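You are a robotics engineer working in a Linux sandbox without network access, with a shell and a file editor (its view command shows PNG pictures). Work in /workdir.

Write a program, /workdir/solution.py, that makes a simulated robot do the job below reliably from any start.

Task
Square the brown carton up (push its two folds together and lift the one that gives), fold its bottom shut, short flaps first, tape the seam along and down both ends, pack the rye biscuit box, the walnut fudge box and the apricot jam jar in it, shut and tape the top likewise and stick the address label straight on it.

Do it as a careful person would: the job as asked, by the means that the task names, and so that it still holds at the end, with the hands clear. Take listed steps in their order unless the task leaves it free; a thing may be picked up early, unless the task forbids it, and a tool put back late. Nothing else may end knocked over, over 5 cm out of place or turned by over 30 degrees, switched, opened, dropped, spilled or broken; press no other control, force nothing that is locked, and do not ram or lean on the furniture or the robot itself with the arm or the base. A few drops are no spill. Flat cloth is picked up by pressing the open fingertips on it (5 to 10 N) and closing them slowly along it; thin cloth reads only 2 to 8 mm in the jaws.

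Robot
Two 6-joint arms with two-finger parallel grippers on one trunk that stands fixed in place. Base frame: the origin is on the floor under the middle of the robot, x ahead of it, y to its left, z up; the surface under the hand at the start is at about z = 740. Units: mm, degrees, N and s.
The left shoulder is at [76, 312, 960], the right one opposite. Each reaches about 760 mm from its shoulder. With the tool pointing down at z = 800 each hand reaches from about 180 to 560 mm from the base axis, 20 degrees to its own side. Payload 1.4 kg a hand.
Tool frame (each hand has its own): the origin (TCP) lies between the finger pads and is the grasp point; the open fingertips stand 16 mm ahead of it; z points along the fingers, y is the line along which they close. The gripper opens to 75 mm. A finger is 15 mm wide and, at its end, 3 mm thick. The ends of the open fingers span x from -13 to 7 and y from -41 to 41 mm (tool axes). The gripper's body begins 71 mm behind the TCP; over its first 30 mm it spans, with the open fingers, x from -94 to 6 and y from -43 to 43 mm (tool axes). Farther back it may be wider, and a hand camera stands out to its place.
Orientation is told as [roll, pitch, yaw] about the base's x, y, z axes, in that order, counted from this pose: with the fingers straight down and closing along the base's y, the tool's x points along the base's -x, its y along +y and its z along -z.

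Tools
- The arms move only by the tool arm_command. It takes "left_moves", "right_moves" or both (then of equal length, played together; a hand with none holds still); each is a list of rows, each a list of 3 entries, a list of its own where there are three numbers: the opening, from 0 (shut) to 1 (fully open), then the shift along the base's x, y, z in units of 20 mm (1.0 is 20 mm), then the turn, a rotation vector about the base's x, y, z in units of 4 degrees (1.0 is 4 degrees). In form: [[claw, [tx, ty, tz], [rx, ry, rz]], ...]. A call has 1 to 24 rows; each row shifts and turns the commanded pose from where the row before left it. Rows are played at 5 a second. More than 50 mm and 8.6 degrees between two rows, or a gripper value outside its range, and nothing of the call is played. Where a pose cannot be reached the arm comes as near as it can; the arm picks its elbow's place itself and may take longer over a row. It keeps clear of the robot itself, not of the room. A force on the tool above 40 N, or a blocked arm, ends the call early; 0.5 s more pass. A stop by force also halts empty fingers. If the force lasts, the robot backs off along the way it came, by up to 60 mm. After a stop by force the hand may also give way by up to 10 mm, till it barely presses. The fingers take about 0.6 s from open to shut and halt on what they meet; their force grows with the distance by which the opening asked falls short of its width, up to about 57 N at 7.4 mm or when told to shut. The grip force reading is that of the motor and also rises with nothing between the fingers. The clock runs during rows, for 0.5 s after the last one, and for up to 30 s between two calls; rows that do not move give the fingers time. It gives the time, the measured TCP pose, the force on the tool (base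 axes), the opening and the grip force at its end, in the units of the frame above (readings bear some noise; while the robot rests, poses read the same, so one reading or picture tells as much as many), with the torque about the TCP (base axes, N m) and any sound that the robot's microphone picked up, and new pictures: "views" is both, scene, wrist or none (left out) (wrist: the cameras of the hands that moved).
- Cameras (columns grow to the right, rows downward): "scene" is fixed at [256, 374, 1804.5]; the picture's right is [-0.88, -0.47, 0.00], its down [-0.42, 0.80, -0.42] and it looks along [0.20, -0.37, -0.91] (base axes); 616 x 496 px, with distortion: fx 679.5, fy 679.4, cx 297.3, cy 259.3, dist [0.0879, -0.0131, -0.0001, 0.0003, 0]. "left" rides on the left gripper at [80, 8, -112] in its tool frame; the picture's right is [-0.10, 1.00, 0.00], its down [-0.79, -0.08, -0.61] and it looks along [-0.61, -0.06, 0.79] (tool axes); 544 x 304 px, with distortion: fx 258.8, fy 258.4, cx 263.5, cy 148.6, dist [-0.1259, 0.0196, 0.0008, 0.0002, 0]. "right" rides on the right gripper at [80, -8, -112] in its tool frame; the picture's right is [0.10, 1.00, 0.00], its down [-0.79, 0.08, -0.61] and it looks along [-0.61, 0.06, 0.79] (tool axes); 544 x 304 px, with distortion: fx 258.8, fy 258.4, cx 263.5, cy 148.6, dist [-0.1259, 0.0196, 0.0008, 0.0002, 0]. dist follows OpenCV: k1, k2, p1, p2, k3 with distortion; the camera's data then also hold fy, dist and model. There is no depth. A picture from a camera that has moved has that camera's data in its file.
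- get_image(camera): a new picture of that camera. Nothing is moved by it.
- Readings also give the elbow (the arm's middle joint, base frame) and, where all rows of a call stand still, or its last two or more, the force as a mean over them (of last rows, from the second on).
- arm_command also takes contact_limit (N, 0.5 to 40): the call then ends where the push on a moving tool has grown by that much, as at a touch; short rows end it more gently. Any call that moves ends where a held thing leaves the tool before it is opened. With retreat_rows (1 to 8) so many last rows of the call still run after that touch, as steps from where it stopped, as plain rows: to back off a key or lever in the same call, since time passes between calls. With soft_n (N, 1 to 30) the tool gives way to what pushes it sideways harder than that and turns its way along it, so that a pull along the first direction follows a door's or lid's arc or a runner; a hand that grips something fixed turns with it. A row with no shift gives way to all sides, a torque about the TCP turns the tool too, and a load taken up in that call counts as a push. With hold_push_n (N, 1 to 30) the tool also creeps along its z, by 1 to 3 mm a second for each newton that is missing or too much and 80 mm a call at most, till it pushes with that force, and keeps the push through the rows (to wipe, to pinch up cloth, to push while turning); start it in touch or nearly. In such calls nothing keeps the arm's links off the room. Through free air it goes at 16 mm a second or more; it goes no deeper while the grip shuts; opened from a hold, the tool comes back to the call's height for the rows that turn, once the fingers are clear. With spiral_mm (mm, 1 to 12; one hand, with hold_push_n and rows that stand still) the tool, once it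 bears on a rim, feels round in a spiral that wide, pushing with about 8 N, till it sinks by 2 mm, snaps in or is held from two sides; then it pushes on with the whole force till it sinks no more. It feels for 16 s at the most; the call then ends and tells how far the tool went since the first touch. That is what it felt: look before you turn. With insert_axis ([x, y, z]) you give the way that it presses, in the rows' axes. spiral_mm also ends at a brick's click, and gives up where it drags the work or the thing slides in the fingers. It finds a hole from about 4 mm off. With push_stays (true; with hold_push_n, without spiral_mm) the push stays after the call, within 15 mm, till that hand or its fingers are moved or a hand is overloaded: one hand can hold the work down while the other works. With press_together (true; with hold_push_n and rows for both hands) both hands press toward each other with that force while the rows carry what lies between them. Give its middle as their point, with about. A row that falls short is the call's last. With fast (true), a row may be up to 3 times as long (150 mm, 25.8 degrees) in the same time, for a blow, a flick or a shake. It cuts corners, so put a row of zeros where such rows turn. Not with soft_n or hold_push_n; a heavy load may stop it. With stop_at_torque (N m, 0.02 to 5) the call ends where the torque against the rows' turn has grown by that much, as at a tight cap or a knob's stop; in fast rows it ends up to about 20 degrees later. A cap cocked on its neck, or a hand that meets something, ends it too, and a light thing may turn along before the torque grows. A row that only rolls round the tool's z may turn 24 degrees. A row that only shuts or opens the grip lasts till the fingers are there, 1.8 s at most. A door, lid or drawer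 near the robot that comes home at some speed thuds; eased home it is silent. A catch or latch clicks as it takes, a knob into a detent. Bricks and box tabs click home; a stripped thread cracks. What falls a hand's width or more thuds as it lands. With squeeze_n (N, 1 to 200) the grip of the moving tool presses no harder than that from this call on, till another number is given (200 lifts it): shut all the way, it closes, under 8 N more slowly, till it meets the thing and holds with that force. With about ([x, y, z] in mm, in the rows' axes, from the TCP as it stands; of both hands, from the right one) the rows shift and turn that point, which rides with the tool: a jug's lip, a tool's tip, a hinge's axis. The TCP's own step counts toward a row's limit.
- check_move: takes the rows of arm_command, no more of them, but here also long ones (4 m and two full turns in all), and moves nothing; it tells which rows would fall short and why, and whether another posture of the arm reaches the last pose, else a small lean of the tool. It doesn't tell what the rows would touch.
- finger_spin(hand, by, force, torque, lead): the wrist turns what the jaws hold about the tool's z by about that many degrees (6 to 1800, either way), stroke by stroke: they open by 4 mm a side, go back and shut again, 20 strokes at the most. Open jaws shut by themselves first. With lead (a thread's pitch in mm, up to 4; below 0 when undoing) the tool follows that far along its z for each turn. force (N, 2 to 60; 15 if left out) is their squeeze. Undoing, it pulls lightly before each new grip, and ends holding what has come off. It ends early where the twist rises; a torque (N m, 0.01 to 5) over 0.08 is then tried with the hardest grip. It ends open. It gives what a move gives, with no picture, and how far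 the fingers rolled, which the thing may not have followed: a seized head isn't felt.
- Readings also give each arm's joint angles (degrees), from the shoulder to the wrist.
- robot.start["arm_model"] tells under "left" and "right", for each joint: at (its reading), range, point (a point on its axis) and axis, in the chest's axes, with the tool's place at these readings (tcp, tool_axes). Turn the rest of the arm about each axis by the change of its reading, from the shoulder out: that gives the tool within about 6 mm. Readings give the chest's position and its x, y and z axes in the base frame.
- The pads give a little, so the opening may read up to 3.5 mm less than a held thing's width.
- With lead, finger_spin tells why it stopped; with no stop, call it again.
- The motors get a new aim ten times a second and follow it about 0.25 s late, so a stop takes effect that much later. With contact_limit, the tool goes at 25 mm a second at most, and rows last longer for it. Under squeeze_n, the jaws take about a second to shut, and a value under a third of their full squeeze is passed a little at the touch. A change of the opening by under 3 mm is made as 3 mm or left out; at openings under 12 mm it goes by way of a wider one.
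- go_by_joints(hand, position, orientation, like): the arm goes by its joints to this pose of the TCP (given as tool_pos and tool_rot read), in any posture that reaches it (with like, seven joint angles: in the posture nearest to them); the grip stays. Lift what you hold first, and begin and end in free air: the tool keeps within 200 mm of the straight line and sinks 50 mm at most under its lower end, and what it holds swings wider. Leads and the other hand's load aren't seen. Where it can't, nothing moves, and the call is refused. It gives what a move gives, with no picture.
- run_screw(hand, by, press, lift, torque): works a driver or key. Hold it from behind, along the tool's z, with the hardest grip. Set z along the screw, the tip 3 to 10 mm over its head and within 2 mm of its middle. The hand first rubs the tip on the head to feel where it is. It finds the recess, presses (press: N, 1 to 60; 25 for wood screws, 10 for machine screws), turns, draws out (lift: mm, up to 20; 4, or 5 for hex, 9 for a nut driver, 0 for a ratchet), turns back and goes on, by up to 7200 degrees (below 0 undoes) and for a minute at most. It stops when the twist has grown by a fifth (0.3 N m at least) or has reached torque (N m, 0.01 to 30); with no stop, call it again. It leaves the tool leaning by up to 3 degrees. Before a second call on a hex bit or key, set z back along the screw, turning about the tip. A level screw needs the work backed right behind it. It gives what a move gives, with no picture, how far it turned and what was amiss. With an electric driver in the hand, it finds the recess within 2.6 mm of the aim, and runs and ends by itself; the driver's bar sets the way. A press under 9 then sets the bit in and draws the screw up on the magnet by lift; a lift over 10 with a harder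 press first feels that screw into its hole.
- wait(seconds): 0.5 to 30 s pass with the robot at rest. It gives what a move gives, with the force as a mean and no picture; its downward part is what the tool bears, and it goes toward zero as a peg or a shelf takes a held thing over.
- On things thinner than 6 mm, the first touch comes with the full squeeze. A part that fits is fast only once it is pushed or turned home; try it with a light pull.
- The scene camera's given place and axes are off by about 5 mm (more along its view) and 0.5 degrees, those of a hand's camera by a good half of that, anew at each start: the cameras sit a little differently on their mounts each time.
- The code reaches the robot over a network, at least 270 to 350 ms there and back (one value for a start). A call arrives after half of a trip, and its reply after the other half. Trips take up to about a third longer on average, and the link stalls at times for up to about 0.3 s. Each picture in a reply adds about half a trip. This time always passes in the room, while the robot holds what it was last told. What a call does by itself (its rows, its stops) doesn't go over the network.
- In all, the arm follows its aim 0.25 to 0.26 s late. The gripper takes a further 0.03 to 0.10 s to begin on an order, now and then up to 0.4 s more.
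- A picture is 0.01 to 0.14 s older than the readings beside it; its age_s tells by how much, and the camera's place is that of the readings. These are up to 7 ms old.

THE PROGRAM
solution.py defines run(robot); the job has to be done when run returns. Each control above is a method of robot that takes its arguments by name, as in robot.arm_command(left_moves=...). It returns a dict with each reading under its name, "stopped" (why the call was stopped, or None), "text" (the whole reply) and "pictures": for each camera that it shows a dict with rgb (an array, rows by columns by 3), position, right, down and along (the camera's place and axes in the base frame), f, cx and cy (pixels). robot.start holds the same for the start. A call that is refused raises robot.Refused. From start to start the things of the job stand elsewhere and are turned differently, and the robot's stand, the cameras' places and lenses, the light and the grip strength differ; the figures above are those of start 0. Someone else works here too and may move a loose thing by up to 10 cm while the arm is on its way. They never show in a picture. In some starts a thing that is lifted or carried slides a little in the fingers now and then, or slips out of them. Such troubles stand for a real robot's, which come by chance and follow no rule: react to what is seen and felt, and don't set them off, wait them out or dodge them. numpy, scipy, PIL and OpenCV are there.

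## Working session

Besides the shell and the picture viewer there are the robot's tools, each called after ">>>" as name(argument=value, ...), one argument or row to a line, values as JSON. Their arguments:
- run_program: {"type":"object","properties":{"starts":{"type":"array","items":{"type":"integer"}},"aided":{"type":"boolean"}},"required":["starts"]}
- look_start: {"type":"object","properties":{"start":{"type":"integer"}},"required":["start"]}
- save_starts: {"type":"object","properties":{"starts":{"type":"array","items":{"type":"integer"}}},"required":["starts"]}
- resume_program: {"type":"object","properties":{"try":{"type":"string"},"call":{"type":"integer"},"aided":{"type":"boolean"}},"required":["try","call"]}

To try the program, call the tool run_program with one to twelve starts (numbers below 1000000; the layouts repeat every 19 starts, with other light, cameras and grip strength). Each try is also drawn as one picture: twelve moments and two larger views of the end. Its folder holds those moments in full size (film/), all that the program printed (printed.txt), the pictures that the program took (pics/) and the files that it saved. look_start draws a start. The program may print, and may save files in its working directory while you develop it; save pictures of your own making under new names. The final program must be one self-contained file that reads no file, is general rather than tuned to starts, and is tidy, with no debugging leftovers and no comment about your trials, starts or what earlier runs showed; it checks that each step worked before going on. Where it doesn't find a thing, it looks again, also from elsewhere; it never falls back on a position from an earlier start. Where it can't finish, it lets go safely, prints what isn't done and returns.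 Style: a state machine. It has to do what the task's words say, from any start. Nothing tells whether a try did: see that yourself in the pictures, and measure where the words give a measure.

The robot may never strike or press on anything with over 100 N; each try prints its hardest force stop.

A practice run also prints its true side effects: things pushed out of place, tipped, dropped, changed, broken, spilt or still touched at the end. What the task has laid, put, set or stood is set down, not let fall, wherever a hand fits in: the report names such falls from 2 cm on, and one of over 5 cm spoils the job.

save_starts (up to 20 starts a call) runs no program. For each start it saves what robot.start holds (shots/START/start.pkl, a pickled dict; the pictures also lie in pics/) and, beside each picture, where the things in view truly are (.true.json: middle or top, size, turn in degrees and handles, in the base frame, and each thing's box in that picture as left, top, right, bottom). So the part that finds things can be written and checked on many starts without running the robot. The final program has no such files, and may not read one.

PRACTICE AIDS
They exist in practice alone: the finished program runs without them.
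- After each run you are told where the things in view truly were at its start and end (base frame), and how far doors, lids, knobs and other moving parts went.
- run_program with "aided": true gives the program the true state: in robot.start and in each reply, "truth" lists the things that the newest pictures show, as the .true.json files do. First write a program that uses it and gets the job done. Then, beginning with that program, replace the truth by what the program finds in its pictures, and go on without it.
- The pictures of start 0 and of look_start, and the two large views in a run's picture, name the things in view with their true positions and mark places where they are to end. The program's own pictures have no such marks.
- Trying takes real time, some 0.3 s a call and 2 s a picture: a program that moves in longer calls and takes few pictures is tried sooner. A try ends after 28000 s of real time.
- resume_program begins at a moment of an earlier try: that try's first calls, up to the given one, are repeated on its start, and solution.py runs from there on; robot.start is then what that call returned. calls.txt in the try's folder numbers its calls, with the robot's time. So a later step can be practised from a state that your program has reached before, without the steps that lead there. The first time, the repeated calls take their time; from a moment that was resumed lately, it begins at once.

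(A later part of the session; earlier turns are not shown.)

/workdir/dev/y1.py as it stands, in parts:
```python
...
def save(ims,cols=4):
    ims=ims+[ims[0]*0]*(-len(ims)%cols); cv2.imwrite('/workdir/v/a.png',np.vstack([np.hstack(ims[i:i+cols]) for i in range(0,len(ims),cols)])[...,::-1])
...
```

>>> run_program(
  starts=[196,204,205,206,207,208,209,210,211,212,213],
)

```text
start 196: the program ran to its end; ended at 1572 s after 647 calls; force stops 0; side effects: none; picture: runs/160_start196/film.png
truly, at the start (base frame, mm): brown carton middle [398.0, 174.0, 742.0], turned -99.0 degrees; rye biscuit box middle [452.0, 360.0, 760.0], turned 74.0 degrees; brown carton inside top [352.0, 181.0, 818.0], turned -99.0 degrees; walnut fudge box middle [319.0, 391.0, 758.0], turned 123.0 degrees; apricot jam jar middle [542.0, 354.0, 765.0], turned -88.0 degrees; address label middle [516.0, -134.0, 815.0], turned -96.0 degrees; brown carton back bottom flap middle [284.0, 40.0, 751.0], turned to 0.0 degrees (shut 90.0, open 0.0); brown carton right bottom flap middle [284.0, 15.0, 744.0], turned to -0.0 degrees (shut 90.0, open 0.0); brown carton back wall middle [374.0, 26.0, 751.0], turned to 178.0 degrees (shut 90.0, open 0.0); brown carton front bottom flap middle [308.0, 188.0, 742.0], turned to 0.0 degrees (shut 90.0, open 0.0); brown carton left bottom flap middle [316.0, 212.0, 748.0], turned to 0.0 degrees (shut 90.0, open 0.0); brown carton back top flap middle [464.0, 11.0, 751.0], turned to 0.0 degrees (shut 90.0, open 0.0); brown carton left wall middle [402.0, 198.0, 748.0], turned to 2.0 degrees (shut 90.0, open 0.0); brown carton front top flap middle [488.0, 159.0, 742.0], turned to 0.0 degrees (shut 90.0, open 0.0); brown carton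 left top flap middle [489.0, 184.0, 748.0], turned to 0.0 degrees (shut 90.0, open 0.0); label feeder middle [547.0, -137.0, 777.0], turned -96.0 degrees
truly, at the end (base frame, mm): brown carton middle [390.0, -24.0, 795.0], turned 143.0 degrees; address label middle [415.0, 5.0, 850.0], turned -127.0 degrees; red tape gun middle [426.0, -323.0, 769.0], turned 14.0 degrees
truly, parts that move: brown carton back bottom flap turns from 90 (shut) to 0 (open) degrees: 0 at the start, -35.4 to 90.9 on the way, 90 at the end; brown carton right bottom flap turns from 90 (shut) to 0 (open) degrees: -0 at the start, -0 to 103.7 on the way, 90 at the end; brown carton back wall turns from 90 (shut) to 0 (open) degrees: 178 at the start, 45 to 178 on the way, 91.4 at the end; brown carton front bottom flap turns from 90 (shut) to 0 (open) degrees: 0 at the start, -22.4 to 90.4 on the way, 90 at the end; brown carton left bottom flap turns from 90 (shut) to 0 (open) degrees: 0 at the start, 0 to 109.5 on the way, 89.7 at the end; brown carton back top flap turns from 90 (shut) to 0 (open) degrees: 0 at the start, -10.8 to 90.8 on the way, 90 at the end; brown carton left wall turns from 90 (shut) to 0 (open) degrees: 2 at the start, 2 to 135 on the way, 88.6 at the end; brown carton front top flap turns from 90 (shut) to 0 (open) degrees: 0 at the start, -10.8 to 90.3 on the way, 90.1 at the end
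survey: not found: leaflet
pick_goods: the rye biscuit box is not where it was
The parcel is packed, taped and labelled.

start 204: the program ran to its end; ended at 1463 s after 612 calls; force stops 0; side effects: none; picture: runs/160_start204/film.png
truly, at the start (base frame, mm): brown carton middle [344.0, 83.0, 742.0], turned -83.0 degrees; rye biscuit box middle [333.0, 250.0, 760.0], turned -179.0 degrees; brown carton inside top [297.0, 78.0, 818.0], turned -83.0 degrees; walnut fudge box middle [223.0, 294.0, 758.0], turned -80.0 degrees; apricot jam jar middle [456.0, 313.0, 765.0], turned -113.0 degrees; address label middle [401.0, -246.0, 815.0], turned -87.0 degrees; brown carton back bottom flap middle [271.0, -76.0, 751.0], turned to 0.0 degrees (shut 90.0, open 0.0); brown carton back wall middle [362.0, -65.0, 751.0], turned to 178.0 degrees (shut 90.0, open 0.0); brown carton left wall middle [341.0, 108.0, 748.0], turned to 2.0 degrees (shut 90.0, open 0.0); brown carton front bottom flap middle [253.0, 73.0, 742.0], turned to 0.0 degrees (shut 90.0, open 0.0); brown carton left bottom flap middle [254.0, 98.0, 748.0], turned to 0.0 degrees (shut 90.0, open 0.0); brown carton left top flap middle [428.0, 119.0, 748.0], turned to 0.0 degrees (shut 90.0, open 0.0); brown carton back top flap middle [453.0, -54.0, 751.0], turned to 0.0 degrees (shut 90.0, open 0.0); brown carton front top flap middle [435.0, 94.0, 742.0], turned to 0.0 degrees (shut 90.0, open 0.0); label feeder middle [431.0, -244.0, 777.0], turned -87.0 degrees; parcel leaflet middle [669.0, -6.0, 873.0], turned -94.0 degrees
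truly, at the end (base frame, mm): brown carton middle [369.0, -55.0, 795.0], turned 138.0 degrees; address label middle [391.0, -24.0, 850.0], turned -131.0 degrees; red tape gun middle [367.0, -424.0, 769.0], turned -5.0 degrees; label feeder middle [431.0, -244.0, 777.0], turned -87.0 degrees
truly, parts that move: brown carton back bottom flap turns from 90 (shut) to 0 (open) degrees: 0 at the start, -43 to 90.8 on the way, 90 at the end; brown carton back wall turns from 90 (shut) to 0 (open) degrees: 178 at the start, 45 to 178 on the way, 91.9 at the end; brown carton left wall turns from 90 (shut) to 0 (open) degrees: 2 at the start, 2 to 135 on the way, 88.1 at the end; brown carton front bottom flap turns from 90 (shut) to 0 (open) degrees: 0 at the start, -21.9 to 90.4 on the way, 90 at the end; brown carton left bottom flap turns from 90 (shut) to 0 (open) degrees: 0 at the start, 0 to 114.3 on the way, 89.7 at the end; brown carton left top flap turns from 90 (shut) to 0 (open) degrees: 0 at the start, -4.5 to 99.5 on the way, 89.8 at the end; brown carton back top flap turns from 90 (shut) to 0 (open) degrees: 0 at the start, -10.7 to 90.7 on the way, 90 at the end; brown carton front top flap turns from 90 (shut) to 0 (open) degrees: 0 at the start, -10.3 to 90.4 on the way, 90.1 at the end
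pick_goods: the walnut fudge box is not in the fingers
pick_goods: the walnut fudge box is not in the fingers
The parcel is packed, taped and labelled.

start 205: the program ran to its end; ended at 1389 s after 586 calls; force stops 0; side effects: rye biscuit box was let fall 2 cm into its place; picture: runs/160_start205/film.png
truly, at the start (base frame, mm): rye biscuit box middle [504.0, 308.0, 760.0], turned -102.0 degrees; brown carton inside top [447.0, 91.0, 818.0], turned -120.0 degrees; walnut fudge box middle [378.0, 300.0, 758.0], turned 173.0 degrees; apricot jam jar middle [596.0, 356.0, 765.0], turned -113.0 degrees; address label middle [534.0, -203.0, 815.0], turned -93.0 degrees; brown carton back bottom flap middle [334.0, -17.0, 751.0], turned to 0.0 degrees (shut 90.0, open 0.0); brown carton back wall middle [413.0, -63.0, 751.0], turned to 178.0 degrees (shut 90.0, open 0.0); brown carton left bottom flap middle [424.0, 133.0, 748.0], turned to 0.0 degrees (shut 90.0, open 0.0); brown carton front bottom flap middle [408.0, 113.0, 742.0], turned to 0.0 degrees (shut 90.0, open 0.0); brown carton back top flap middle [492.0, -108.0, 751.0], turned to 0.0 degrees (shut 90.0, open 0.0); brown carton left wall middle [500.0, 89.0, 748.0], turned to 2.0 degrees (shut 90.0, open 0.0); brown carton front top flap middle [567.0, 22.0, 742.0], turned to 0.0 degrees (shut 90.0, open 0.0); brown carton left top flap middle [576.0, 46.0, 748.0], turned to 0.0 degrees (shut 90.0, open 0.0); label feeder middle [564.0, -205.0, 777.0], turned -93.0 degrees
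truly, at the end (base frame, mm): brown carton middle [388.0, -50.0, 795.0], turned 140.0 degrees; address label middle [414.0, -23.0, 850.0], turned -131.0 degrees; red tape gun middle [538.0, -381.0, 769.0], turned 4.0 degrees
truly, parts that move: brown carton back bottom flap turns from 90 (shut) to 0 (open) degrees: 0 at the start, -34.6 to 91 on the way, 90 at the end; brown carton back wall turns from 90 (shut) to 0 (open) degrees: 178 at the start, 45 to 178 on the way, 90.5 at the end; brown carton left bottom flap turns from 90 (shut) to 0 (open) degrees: 0 at the start, -0.4 to 112.8 on the way, 89.7 at the end; brown carton front bottom flap turns from 90 (shut) to 0 (open) degrees: 0 at the start, -8.9 to 90.4 on the way, 90 at the end; brown carton back top flap turns from 90 (shut) to 0 (open) degrees: 0 at the start, -9.8 to 90.9 on the way, 90.1 at the end; brown carton left wall turns from 90 (shut) to 0 (open) degrees: 2 at the start, 2 to 135 on the way, 89.5 at the end; brown carton front top flap turns from 90 (shut) to 0 (open) degrees: 0 at the start, -10.1 to 90.4 on the way, 90.1 at the end; brown carton left top flap turns from 90 (shut) to 0 (open) degrees: 0 at the start, -2.2 to 101.2 on the way, 89.8 at the end
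pick_goods: the walnut fudge box is not where it was
The parcel is packed, taped and labelled.

start 206: the program ran to its end; ended at 1351 s after 565 calls; force stops 0; side effects: none; picture: runs/160_start206/film.png
truly, at the start (base frame, mm): brown carton middle [361.0, 63.0, 742.0], turned -112.0 degrees; rye biscuit box middle [381.0, 315.0, 760.0], turned -87.0 degrees; brown carton inside top [318.0, 81.0, 818.0], turned -112.0 degrees; walnut fudge box middle [277.0, 370.0, 758.0], turned 43.0 degrees; apricot jam jar middle [477.0, 348.0, 765.0], turned -60.0 degrees; address label middle [448.0, -188.0, 815.0], turned -97.0 degrees; brown carton back bottom flap middle [221.0, -42.0, 751.0], turned to 0.0 degrees (shut 90.0, open 0.0); brown carton back wall middle [306.0, -76.0, 751.0], turned to 178.0 degrees (shut 90.0, open 0.0); brown carton front bottom flap middle [277.0, 97.0, 742.0], turned to 0.0 degrees (shut 90.0, open 0.0); brown carton left bottom flap middle [290.0, 119.0, 748.0], turned to 0.0 degrees (shut 90.0, open 0.0); brown carton left wall middle [371.0, 86.0, 748.0], turned to 2.0 degrees (shut 90.0, open 0.0); brown carton back top flap middle [391.0, -110.0, 751.0], turned to 0.0 degrees (shut 90.0, open 0.0); brown carton front top flap middle [446.0, 29.0, 742.0], turned to 0.0 degrees (shut 90.0, open 0.0); brown carton left top flap middle [452.0, 54.0, 748.0], turned to 0.0 degrees (shut 90.0, open 0.0); label feeder middle [478.0, -192.0, 777.0], turned -97.0 degrees
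truly, at the end (base frame, mm): brown carton middle [387.0, -43.0, 795.0], turned 139.0 degrees; address label middle [410.0, -14.0, 850.0], turned -130.0 degrees; red tape gun middle [455.0, -399.0, 769.0], turned 10.0 degrees; label feeder middle [478.0, -192.0, 777.0], turned -97.0 degrees
truly, parts that move: brown carton back bottom flap turns from 90 (shut) to 0 (open) degrees: 0 at the start, -34.1 to 90.9 on the way, 90 at the end; brown carton back wall turns from 90 (shut) to 0 (open) degrees: 178 at the start, 45 to 178 on the way, 90.8 at the end; brown carton front bottom flap turns from 90 (shut) to 0 (open) degrees: 0 at the start, -23 to 90.4 on the way, 90 at the end; brown carton left bottom flap turns from 90 (shut) to 0 (open) degrees: 0 at the start, -0.3 to 124.1 on the way, 89.7 at the end; brown carton left wall turns from 90 (shut) to 0 (open) degrees: 2 at the start, 2 to 135 on the way, 89.2 at the end; brown carton back top flap turns from 90 (shut) to 0 (open) degrees: 0 at the start, -11.4 to 90.8 on the way, 90 at the end; brown carton front top flap turns from 90 (shut) to 0 (open) degrees: 0 at the start, -9.6 to 90.4 on the way, 90.1 at the end; brown carton left top flap turns from 90 (shut) to 0 (open) degrees: 0 at the start, -1.8 to 99.6 on the way, 89.8 at the end
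The parcel is packed, taped and labelled.

start 207: the program ran to its end; ended at 1448 s after 594 calls; force stops 0; side effects: rye biscuit box was let fall 2 cm into its place; picture: runs/160_start207/film.png
truly, at the start (base frame, mm): rye biscuit box middle [431.0, 424.0, 760.0], turned -55.0 degrees; brown carton inside top [365.0, 142.0, 818.0], turned -121.0 degrees; walnut fudge box middle [281.0, 378.0, 758.0], turned 2.0 degrees; apricot jam jar middle [532.0, 348.0, 765.0], turned -98.0 degrees; address label middle [481.0, -161.0, 815.0], turned -89.0 degrees; brown carton back bottom flap middle [250.0, 36.0, 751.0], turned to 0.0 degrees (shut 90.0, open 0.0); brown carton back wall middle [328.0, -11.0, 751.0], turned to 178.0 degrees (shut 90.0, open 0.0); brown carton back top flap middle [407.0, -58.0, 751.0], turned to 0.0 degrees (shut 90.0, open 0.0); brown carton front bottom flap middle [327.0, 165.0, 742.0], turned to 0.0 degrees (shut 90.0, open 0.0); brown carton left bottom flap middle [343.0, 184.0, 748.0], turned to 0.0 degrees (shut 90.0, open 0.0); brown carton left wall middle [418.0, 139.0, 748.0], turned to 2.0 degrees (shut 90.0, open 0.0); brown carton front top flap middle [483.0, 71.0, 742.0], turned to 0.0 degrees (shut 90.0, open 0.0); brown carton left top flap middle [493.0, 95.0, 748.0], turned to 0.0 degrees (shut 90.0, open 0.0); label feeder middle [512.0, -160.0, 777.0], turned -89.0 degrees; red tape gun middle [418.0, -348.0, 769.0], turned -13.0 degrees
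truly, at the end (base frame, mm): brown carton middle [408.0, -18.0, 795.0], turned 146.0 degrees; address label middle [432.0, 10.0, 850.0], turned -124.0 degrees; red tape gun middle [428.0, -350.0, 769.0], turned -12.0 degrees
truly, parts that move: brown carton back bottom flap turns from 90 (shut) to 0 (open) degrees: 0 at the start, -14.8 to 90.9 on the way, 90 at the end; brown carton back wall turns from 90 (shut) to 0 (open) degrees: 178 at the start, 45 to 178 on the way, 89.8 at the end; brown carton back top flap turns from 90 (shut) to 0 (open) degrees: 0 at the start, -10.2 to 90.9 on the way, 90 at the end; brown carton front bottom flap turns from 90 (shut) to 0 (open) degrees: 0 at the start, -23 to 90.4 on the way, 90 at the end; brown carton left bottom flap turns from 90 (shut) to 0 (open) degrees: 0 at the start, -0.1 to 119.4 on the way, 89.7 at the end; brown carton left wall turns from 90 (shut) to 0 (open) degrees: 2 at the start, 2 to 135 on the way, 90.2 at the end; brown carton front top flap turns from 90 (shut) to 0 (open) degrees: 0 at the start, -9.3 to 90.4 on the way, 90.1 at the end; brown carton left top flap turns from 90 (shut) to 0 (open) degrees: 0 at the start, -2.7 to 100.5 on the way, 89.8 at the end
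The parcel is packed, taped and labelled.

start 208: the program ran to its end; ended at 1591 s after 677 calls; force stops 0; side effects: none; picture: runs/160_start208/film.png
truly, at the start (base frame, mm): brown carton middle [353.0, 165.0, 742.0], turned -87.0 degrees; rye biscuit box middle [407.0, 386.0, 760.0], turned -98.0 degrees; brown carton inside top [306.0, 162.0, 818.0], turned -87.0 degrees; walnut fudge box middle [280.0, 408.0, 758.0], turned -69.0 degrees; apricot jam jar middle [518.0, 412.0, 765.0], turned -79.0 degrees; address label middle [448.0, -140.0, 815.0], turned -92.0 degrees; brown carton back bottom flap middle [270.0, 10.0, 751.0], turned to 0.0 degrees (shut 90.0, open 0.0); brown carton back wall middle [361.0, 15.0, 751.0], turned to 178.0 degrees (shut 90.0, open 0.0); brown carton front bottom flap middle [262.0, 159.0, 742.0], turned to 0.0 degrees (shut 90.0, open 0.0); brown carton left bottom flap middle [264.0, 185.0, 748.0], turned to 0.0 degrees (shut 90.0, open 0.0); brown carton left wall middle [352.0, 190.0, 748.0], turned to 2.0 degrees (shut 90.0, open 0.0); brown carton back top flap middle [453.0, 20.0, 751.0], turned to 0.0 degrees (shut 90.0, open 0.0); brown carton front top flap middle [444.0, 170.0, 742.0], turned to 0.0 degrees (shut 90.0, open 0.0); brown carton left top flap middle [439.0, 195.0, 748.0], turned to 0.0 degrees (shut 90.0, open 0.0); label feeder middle [478.0, -141.0, 777.0], turned -92.0 degrees; parcel leaflet middle [673.0, 76.0, 873.0], turned -95.0 degrees
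truly, at the end (base frame, mm): brown carton middle [342.0, 11.0, 795.0], turned 138.0 degrees; address label middle [366.0, 40.0, 850.0], turned -132.0 degrees; red tape gun middle [476.0, -347.0, 769.0], turned -16.0 degrees; brown carton right wall middle [315.0, 138.0, 795.0], turned to 88.5 degrees (shut 90.0, open 0.0); brown carton right top flap middle [344.0, 113.0, 844.0], turned to 89.9 degrees (shut 90.0, open 0.0)
truly, parts that move: brown carton back bottom flap turns from 90 (shut) to 0 (open) degrees: 0 at the start, -41.4 to 90.8 on the way, 90.1 at the end; brown carton back wall turns from 90 (shut) to 0 (open) degrees: 178 at the start, 45 to 178 on the way, 91.5 at the end; brown carton front bottom flap turns from 90 (shut) to 0 (open) degrees: 0 at the start, -23.2 to 90.4 on the way, 90 at the end; brown carton left bottom flap turns from 90 (shut) to 0 (open) degrees: 0 at the start, 0 to 116.6 on the way, 89.7 at the end; brown carton left wall turns from 90 (shut) to 0 (open) degrees: 2 at the start, 2 to 135 on the way, 88.5 at the end; brown carton back top flap turns from 90 (shut) to 0 (open) degrees: 0 at the start, -11.2 to 90.8 on the way, 90.1 at the end; brown carton front top flap turns from 90 (shut) to 0 (open) degrees: 0 at the start, -10.7 to 90.4 on the way, 90.2 at the end; brown carton left top flap turns from 90 (shut) to 0 (open) degrees: 0 at the start, -3 to 101.9 on the way, 89.9 at the end
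The parcel is packed, taped and labelled.

start 209: the program ran to its end; ended at 1495 s after 619 calls; force stops 0; side effects: none; picture: runs/160_start209/film.png
truly, at the start (base frame, mm): brown carton middle [464.0, -25.0, 742.0], turned -94.0 degrees; rye biscuit box middle [474.0, 175.0, 760.0], turned -97.0 degrees; brown carton inside top [417.0, -22.0, 818.0], turned -94.0 degrees; walnut fudge box middle [352.0, 171.0, 758.0], turned -72.0 degrees; apricot jam jar middle [603.0, 168.0, 765.0], turned -63.0 degrees; address label middle [590.0, -358.0, 815.0], turned -83.0 degrees; red tape gun middle [463.0, -523.0, 769.0], turned 8.0 degrees; brown carton right bottom flap middle [366.0, -194.0, 744.0], turned to -0.0 degrees (shut 90.0, open 0.0); brown carton back bottom flap middle [364.0, -169.0, 751.0], turned to 0.0 degrees (shut 90.0, open 0.0); brown carton right wall middle [453.0, -200.0, 744.0], turned to 2.0 degrees (shut 90.0, open 0.0); brown carton back wall middle [455.0, -175.0, 751.0], turned to 178.0 degrees (shut 90.0, open 0.0); label feeder middle [621.0, -354.0, 777.0], turned -83.0 degrees
truly, at the end (base frame, mm): brown carton middle [382.0, -1.0, 795.0], turned 140.0 degrees; address label middle [406.0, 26.0, 850.0], turned -130.0 degrees; red tape gun middle [463.0, -525.0, 769.0], turned 11.0 degrees; brown carton right wall middle [352.0, 125.0, 795.0], turned to 87.4 degrees (shut 90.0, open 0.0); label feeder middle [621.0, -354.0, 777.0], turned -83.0 degrees; brown carton right top flap middle [382.0, 102.0, 844.0], turned to 89.8 degrees (shut 90.0, open 0.0)
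truly, parts that move: brown carton right bottom flap turns from 90 (shut) to 0 (open) degrees: -0 at the start, -0 to 104 on the way, 89.7 at the end; brown carton back bottom flap turns from 90 (shut) to 0 (open) degrees: 0 at the start, -31.7 to 90.6 on the way, 90.1 at the end; brown carton right wall turns from 90 (shut) to 0 (open) degrees: 2 at the start, 2 to 135 on the way, 87.4 at the end; brown carton back wall turns from 90 (shut) to 0 (open) degrees: 178 at the start, 45 to 178 on the way, 92.6 at the end; brown carton left wall turns from 90 (shut) to 0 (open) degrees: 2 at the start, 2 to 135 on the way, 87.4 at the end; brown carton left bottom flap turns from 90 (shut) to 0 (open) degrees: 0 at the start, 0 to 121.2 on the way, 89.7 at the end; brown carton left top flap turns from 90 (shut) to 0 (open) degrees: 0 at the start, -5.8 to 102.8 on the way, 89.8 at the end; brown carton front bottom flap turns from 90 (shut) to 0 (open) degrees: 0 at the start, -23.9 to 90.4 on the way, 90 at the end
turn_over: the fingers came down on the walnut fudge box
pick_goods: the fingers came down on the walnut fudge box
The parcel is packed, taped and labelled.

start 210: the program ran to its end; ended at 1416 s after 605 calls; force stops 0; side effects: none; picture: runs/160_start210/film.png
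truly, at the start (base frame, mm): brown carton middle [340.0, 103.0, 742.0], turned -119.0 degrees; rye biscuit box middle [361.0, 370.0, 760.0], turned 61.0 degrees; brown carton inside top [299.0, 126.0, 818.0], turned -119.0 degrees; walnut fudge box middle [221.0, 379.0, 758.0], turned -113.0 degrees; apricot jam jar middle [464.0, 309.0, 765.0], turned -80.0 degrees; address label middle [389.0, -215.0, 815.0], turned -92.0 degrees; brown carton back wall middle [267.0, -28.0, 751.0], turned to 178.0 degrees (shut 90.0, open 0.0); brown carton back bottom flap middle [188.0, 16.0, 751.0], turned to 0.0 degrees (shut 90.0, open 0.0); brown carton back top flap middle [347.0, -72.0, 751.0], turned to 0.0 degrees (shut 90.0, open 0.0); brown carton left wall middle [353.0, 125.0, 748.0], turned to 2.0 degrees (shut 90.0, open 0.0); brown carton front bottom flap middle [261.0, 147.0, 742.0], turned to 0.0 degrees (shut 90.0, open 0.0); brown carton left bottom flap middle [276.0, 167.0, 748.0], turned to 0.0 degrees (shut 90.0, open 0.0); brown carton front top flap middle [420.0, 59.0, 742.0], turned to 0.0 degrees (shut 90.0, open 0.0); brown carton left top flap middle [429.0, 82.0, 748.0], turned to 0.0 degrees (shut 90.0, open 0.0); label feeder middle [419.0, -216.0, 777.0], turned -92.0 degrees; parcel leaflet middle [653.0, 90.0, 873.0], turned -90.0 degrees
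truly, at the end (base frame, mm): brown carton middle [359.0, -55.0, 795.0], turned 142.0 degrees; address label middle [388.0, -32.0, 850.0], turned -129.0 degrees; red tape gun middle [324.0, -387.0, 769.0], turned 0.0 degrees; label feeder middle [419.0, -216.0, 777.0], turned -92.0 degrees
truly, parts that move: brown carton back wall turns from 90 (shut) to 0 (open) degrees: 178 at the start, 45 to 178 on the way, 90.2 at the end; brown carton back bottom flap turns from 90 (shut) to 0 (open) degrees: 0 at the start, -26.5 to 90.9 on the way, 90 at the end; brown carton back top flap turns from 90 (shut) to 0 (open) degrees: 0 at the start, -10.2 to 90.8 on the way, 90.1 at the end; brown carton left wall turns from 90 (shut) to 0 (open) degrees: 2 at the start, 2 to 135 on the way, 89.8 at the end; brown carton front bottom flap turns from 90 (shut) to 0 (open) degrees: 0 at the start, -22.6 to 90.4 on the way, 90 at the end; brown carton left bottom flap turns from 90 (shut) to 0 (open) degrees: 0 at the start, 0 to 119 on the way, 89.7 at the end; brown carton front top flap turns from 90 (shut) to 0 (open) degrees: 0 at the start, -8.6 to 90.4 on the way, 90.1 at the end; brown carton left top flap turns from 90 (shut) to 0 (open) degrees: 0 at the start, -2.2 to 98.6 on the way, 89.8 at the end
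lay_label: the top is not where it was
lay_label: the top is not where it was
The parcel is packed, taped and labelled.

start 211: the program ran to its end; ended at 1399 s after 579 calls; force stops 0; side effects: none; picture: runs/160_start211/film.png
truly, at the start (base frame, mm): brown carton middle [382.0, 147.0, 742.0], turned -86.0 degrees; rye biscuit box middle [450.0, 390.0, 760.0], turned -90.0 degrees; brown carton inside top [335.0, 144.0, 818.0], turned -86.0 degrees; walnut fudge box middle [356.0, 426.0, 758.0], turned 100.0 degrees; apricot jam jar middle [545.0, 380.0, 765.0], turned -90.0 degrees; address label middle [535.0, -170.0, 815.0], turned -90.0 degrees; brown carton back bottom flap middle [301.0, -8.0, 751.0], turned to 0.0 degrees (shut 90.0, open 0.0); brown carton back wall middle [392.0, -2.0, 751.0], turned to 178.0 degrees (shut 90.0, open 0.0); brown carton front bottom flap middle [291.0, 141.0, 742.0], turned to 0.0 degrees (shut 90.0, open 0.0); brown carton left bottom flap middle [293.0, 167.0, 748.0], turned to 0.0 degrees (shut 90.0, open 0.0); brown carton left wall middle [380.0, 172.0, 748.0], turned to 2.0 degrees (shut 90.0, open 0.0); brown carton back top flap middle [483.0, 4.0, 751.0], turned to 0.0 degrees (shut 90.0, open 0.0); brown carton front top flap middle [473.0, 153.0, 742.0], turned to 0.0 degrees (shut 90.0, open 0.0); brown carton left top flap middle [468.0, 178.0, 748.0], turned to 0.0 degrees (shut 90.0, open 0.0); label feeder middle [565.0, -170.0, 777.0], turned -90.0 degrees; red tape gun middle [436.0, -305.0, 769.0], turned 0.0 degrees
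truly, at the end (base frame, mm): brown carton middle [392.0, -41.0, 795.0], turned 139.0 degrees; address label middle [417.0, -15.0, 850.0], turned -131.0 degrees; red tape gun middle [434.0, -305.0, 769.0], turned 1.0 degrees
truly, parts that move: brown carton back bottom flap turns from 90 (shut) to 0 (open) degrees: 0 at the start, -36 to 90.9 on the way, 90 at the end; brown carton back wall turns from 90 (shut) to 0 (open) degrees: 178 at the start, 45 to 178 on the way, 90.9 at the end; brown carton front bottom flap turns from 90 (shut) to 0 (open) degrees: 0 at the start, -25.1 to 90.4 on the way, 90 at the end; brown carton left bottom flap turns from 90 (shut) to 0 (open) degrees: 0 at the start, 0 to 117.5 on the way, 89.7 at the end; brown carton left wall turns from 90 (shut) to 0 (open) degrees: 2 at the start, 2 to 135 on the way, 89.1 at the end; brown carton back top flap turns from 90 (shut) to 0 (open) degrees: 0 at the start, -10.8 to 90.8 on the way, 90.1 at the end; brown carton front top flap turns from 90 (shut) to 0 (open) degrees: 0 at the start, -10.5 to 90.4 on the way, 90.1 at the end; brown carton left top flap turns from 90 (shut) to 0 (open) degrees: 0 at the start, -2.1 to 99.7 on the way, 89.8 at the end
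The parcel is packed, taped and labelled.

start 212: the program ran to its end; ended at 1387 s after 556 calls; force stops 0; side effects: parcel fudge was dropped, not set down; walnut fudge box was let fall 5 cm into its place; picture: runs/160_start212/film.png
truly, at the start (base frame, mm): brown carton middle [370.0, 34.0, 742.0], turned -108.0 degrees; rye biscuit box middle [405.0, 308.0, 760.0], turned -98.0 degrees; brown carton inside top [325.0, 48.0, 818.0], turned -108.0 degrees; walnut fudge box middle [268.0, 320.0, 758.0], turned -115.0 degrees; apricot jam jar middle [532.0, 243.0, 765.0], turned -63.0 degrees; address label middle [465.0, -250.0, 815.0], turned -79.0 degrees; brown carton back bottom flap middle [238.0, -82.0, 751.0], turned to 0.0 degrees (shut 90.0, open 0.0); brown carton back wall middle [325.0, -109.0, 751.0], turned to 178.0 degrees (shut 90.0, open 0.0); brown carton front bottom flap middle [283.0, 61.0, 742.0], turned to 0.0 degrees (shut 90.0, open 0.0); brown carton left bottom flap middle [294.0, 84.0, 748.0], turned to 0.0 degrees (shut 90.0, open 0.0); brown carton back top flap middle [412.0, -137.0, 751.0], turned to 0.0 degrees (shut 90.0, open 0.0); brown carton left wall middle [378.0, 57.0, 748.0], turned to 2.0 degrees (shut 90.0, open 0.0); brown carton front top flap middle [457.0, 6.0, 742.0], turned to 0.0 degrees (shut 90.0, open 0.0); brown carton left top flap middle [461.0, 31.0, 748.0], turned to 0.0 degrees (shut 90.0, open 0.0); label feeder middle [495.0, -244.0, 777.0], turned -79.0 degrees; red tape gun middle [378.0, -414.0, 769.0], turned 8.0 degrees
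truly, at the end (base frame, mm): brown carton middle [387.0, -42.0, 795.0], turned 148.0 degrees; address label middle [408.0, -14.0, 850.0], turned -124.0 degrees; red tape gun middle [377.0, -414.0, 769.0], turned 10.0 degrees; label feeder middle [495.0, -244.0, 777.0], turned -79.0 degrees
truly, parts that move: brown carton back bottom flap turns from 90 (shut) to 0 (open) degrees: 0 at the start, -34.3 to 90.9 on the way, 90 at the end; brown carton back wall turns from 90 (shut) to 0 (open) degrees: 178 at the start, 45 to 178 on the way, 89.6 at the end; brown carton front bottom flap turns from 90 (shut) to 0 (open) degrees: 0 at the start, -23 to 90.4 on the way, 90 at the end; brown carton left bottom flap turns from 90 (shut) to 0 (open) degrees: 0 at the start, -0.2 to 107.4 on the way, 89.7 at the end; brown carton back top flap turns from 90 (shut) to 0 (open) degrees: 0 at the start, -11.3 to 91 on the way, 90.1 at the end; brown carton left wall turns from 90 (shut) to 0 (open) degrees: 2 at the start, 2 to 135 on the way, 90.4 at the end; brown carton front top flap turns from 90 (shut) to 0 (open) degrees: 0 at the start, -11.7 to 90.4 on the way, 90.1 at the end; brown carton left top flap turns from 90 (shut) to 0 (open) degrees: 0 at the start, -6.8 to 103.7 on the way, 89.8 at the end
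pack: the top is not where it was
The parcel is packed, taped and labelled.

start 213: the program ran to its end; ended at 2049 s after 876 calls; force stops 2, the hardest at 55 N; side effects: none; picture: runs/160_start213/film.png
truly, at the start (base frame, mm): brown carton middle [410.0, 197.0, 742.0], turned -85.0 degrees; rye biscuit box middle [387.0, 397.0, 760.0], turned 87.0 degrees; brown carton inside top [363.0, 193.0, 818.0], turned -85.0 degrees; walnut fudge box middle [269.0, 373.0, 758.0], turned 120.0 degrees; apricot jam jar middle [472.0, 416.0, 765.0], turned -69.0 degrees; address label middle [440.0, -148.0, 815.0], turned -90.0 degrees; brown carton back bottom flap middle [332.0, 40.0, 751.0], turned to 0.0 degrees (shut 90.0, open 0.0); brown carton left bottom flap middle [321.0, 215.0, 748.0], turned to 0.0 degrees (shut 90.0, open 0.0); brown carton front bottom flap middle [319.0, 190.0, 742.0], turned to 0.0 degrees (shut 90.0, open 0.0); brown carton back wall middle [423.0, 48.0, 751.0], turned to 178.0 degrees (shut 90.0, open 0.0); brown carton left wall middle [408.0, 222.0, 748.0], turned to 2.0 degrees (shut 90.0, open 0.0); brown carton back top flap middle [514.0, 56.0, 751.0], turned to 0.0 degrees (shut 90.0, open 0.0); label feeder middle [471.0, -148.0, 777.0], turned -90.0 degrees; brown carton left top flap middle [495.0, 230.0, 748.0], turned to 0.0 degrees (shut 90.0, open 0.0); brown carton front top flap middle [501.0, 205.0, 742.0], turned to 0.0 degrees (shut 90.0, open 0.0); parcel leaflet middle [691.0, 33.0, 873.0], turned -95.0 degrees
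truly, at the end (base frame, mm): brown carton middle [379.0, -24.0, 795.0], turned 150.0 degrees; rye biscuit box middle [414.0, 91.0, 767.0], turned -27.0 degrees; walnut fudge box middle [386.0, 23.0, 765.0], turned 150.0 degrees; apricot jam jar middle [475.0, 14.0, 772.0], turned -86.0 degrees; address label middle [440.0, -148.0, 815.0], turned -90.0 degrees; red tape gun middle [409.0, -366.0, 769.0], turned 47.0 degrees; label feeder middle [471.0, -148.0, 777.0], turned -90.0 degrees
truly, parts that move: brown carton back bottom flap turns from 90 (shut) to 0 (open) degrees: 0 at the start, -35.3 to 90.9 on the way, 90 at the end; brown carton left bottom flap turns from 90 (shut) to 0 (open) degrees: 0 at the start, 0 to 102.7 on the way, 89.7 at the end; brown carton front bottom flap turns from 90 (shut) to 0 (open) degrees: 0 at the start, -23.5 to 90.3 on the way, 90 at the end; brown carton back wall turns from 90 (shut) to 0 (open) degrees: 178 at the start, 45 to 178 on the way, 89.6 at the end; brown carton left wall turns from 90 (shut) to 0 (open) degrees: 2 at the start, 2 to 135 on the way, 90.4 at the end; brown carton back top flap turns from 90 (shut) to 0 (open) degrees: 0 at the start, -11.6 to 9.4 on the way, -7.9 at the end; brown carton left top flap turns from 90 (shut) to 0 (open) degrees: 0 at the start, -3.1 to 28.1 on the way, 13.8 at the end; brown carton front top flap turns from 90 (shut) to 0 (open) degrees: 0 at the start, -13 to 5.2 on the way, -12.9 at the end
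pick_goods: stopped in row 5 (left hand): the held thing left the tool; the commanded pose is now the measured one
fold_long: a short flap is not down
fold_short: stopped in row 20 (left hand): the force on the tool passed its limit at 44 N (the readings are from after the stop) (hand on the robot's body); the commanded pose is now the measured one
fold_short: the near flap does not fold
fold_short: stopped in row 3 (left hand): the force on the tool passed its limit at 55 N (the readings are from after the stop) (hand on the robot's body); the commanded pose is now the measured one
fold_short: the near flap does not fold
Not done: fold and tape the top; put the tape gun back; stick the label on
```

```bash
cd /workdir; cmp solution.py v/sol_160.py && echo same; python3 - <<'E'
from PIL import Image, ImageDraw
import glob
S=[196]+list(range(204,214))
m=Image.new('RGB',(500*4,400*3))
for i,s in enumerate(S):
    f=sorted(glob.glob(f'runs/*_start{s}/film.png'))[-1]
    a=Image.open(f).crop((70,600,570,1000)); ImageDraw.Draw(a).text((4,4),str(s),fill='red'); m.paste(a,(i%4*500,i//4*400))
m.save('/tmp/ends.png')
E
```

```text
same
```

View /tmp/ends.png

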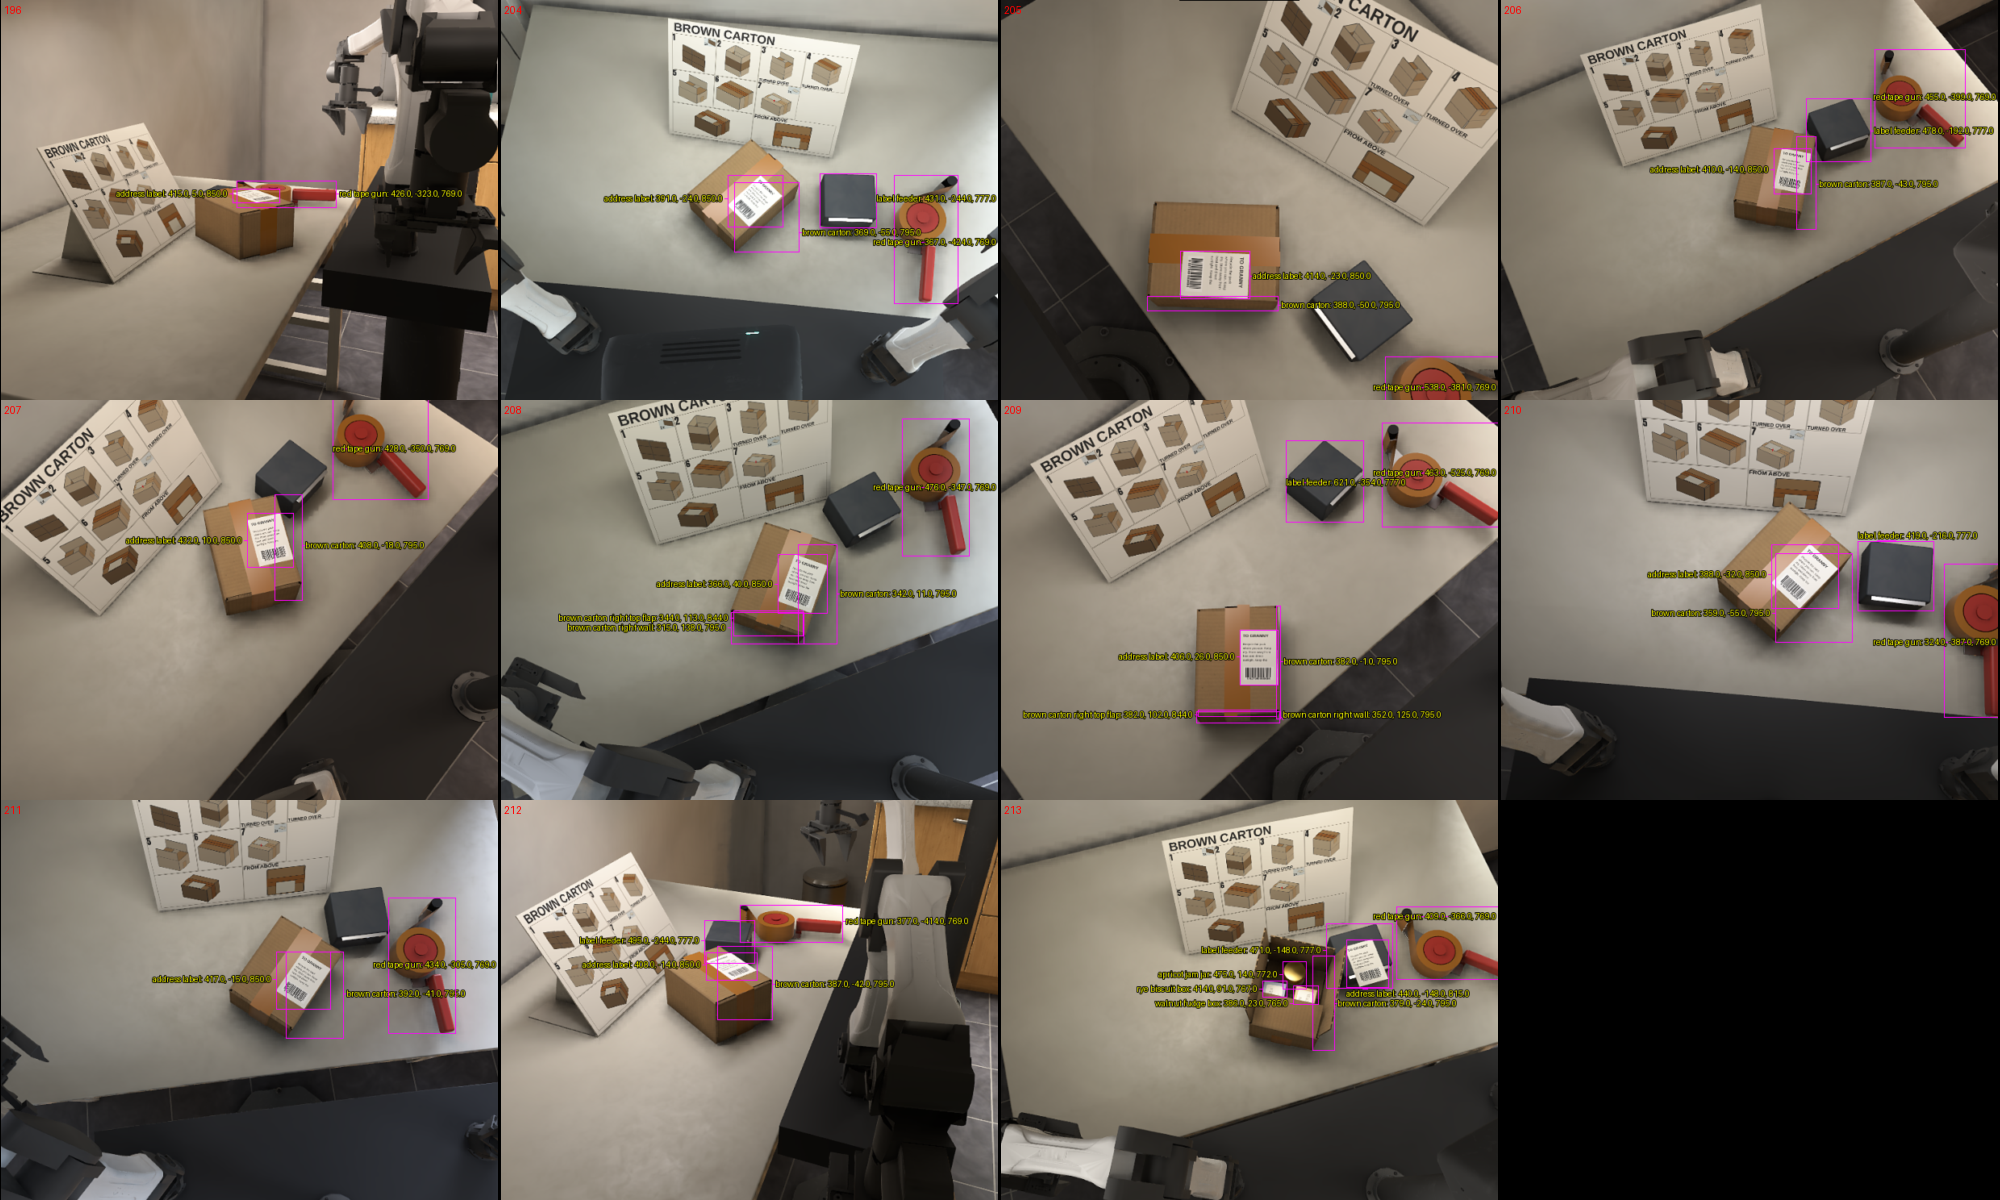

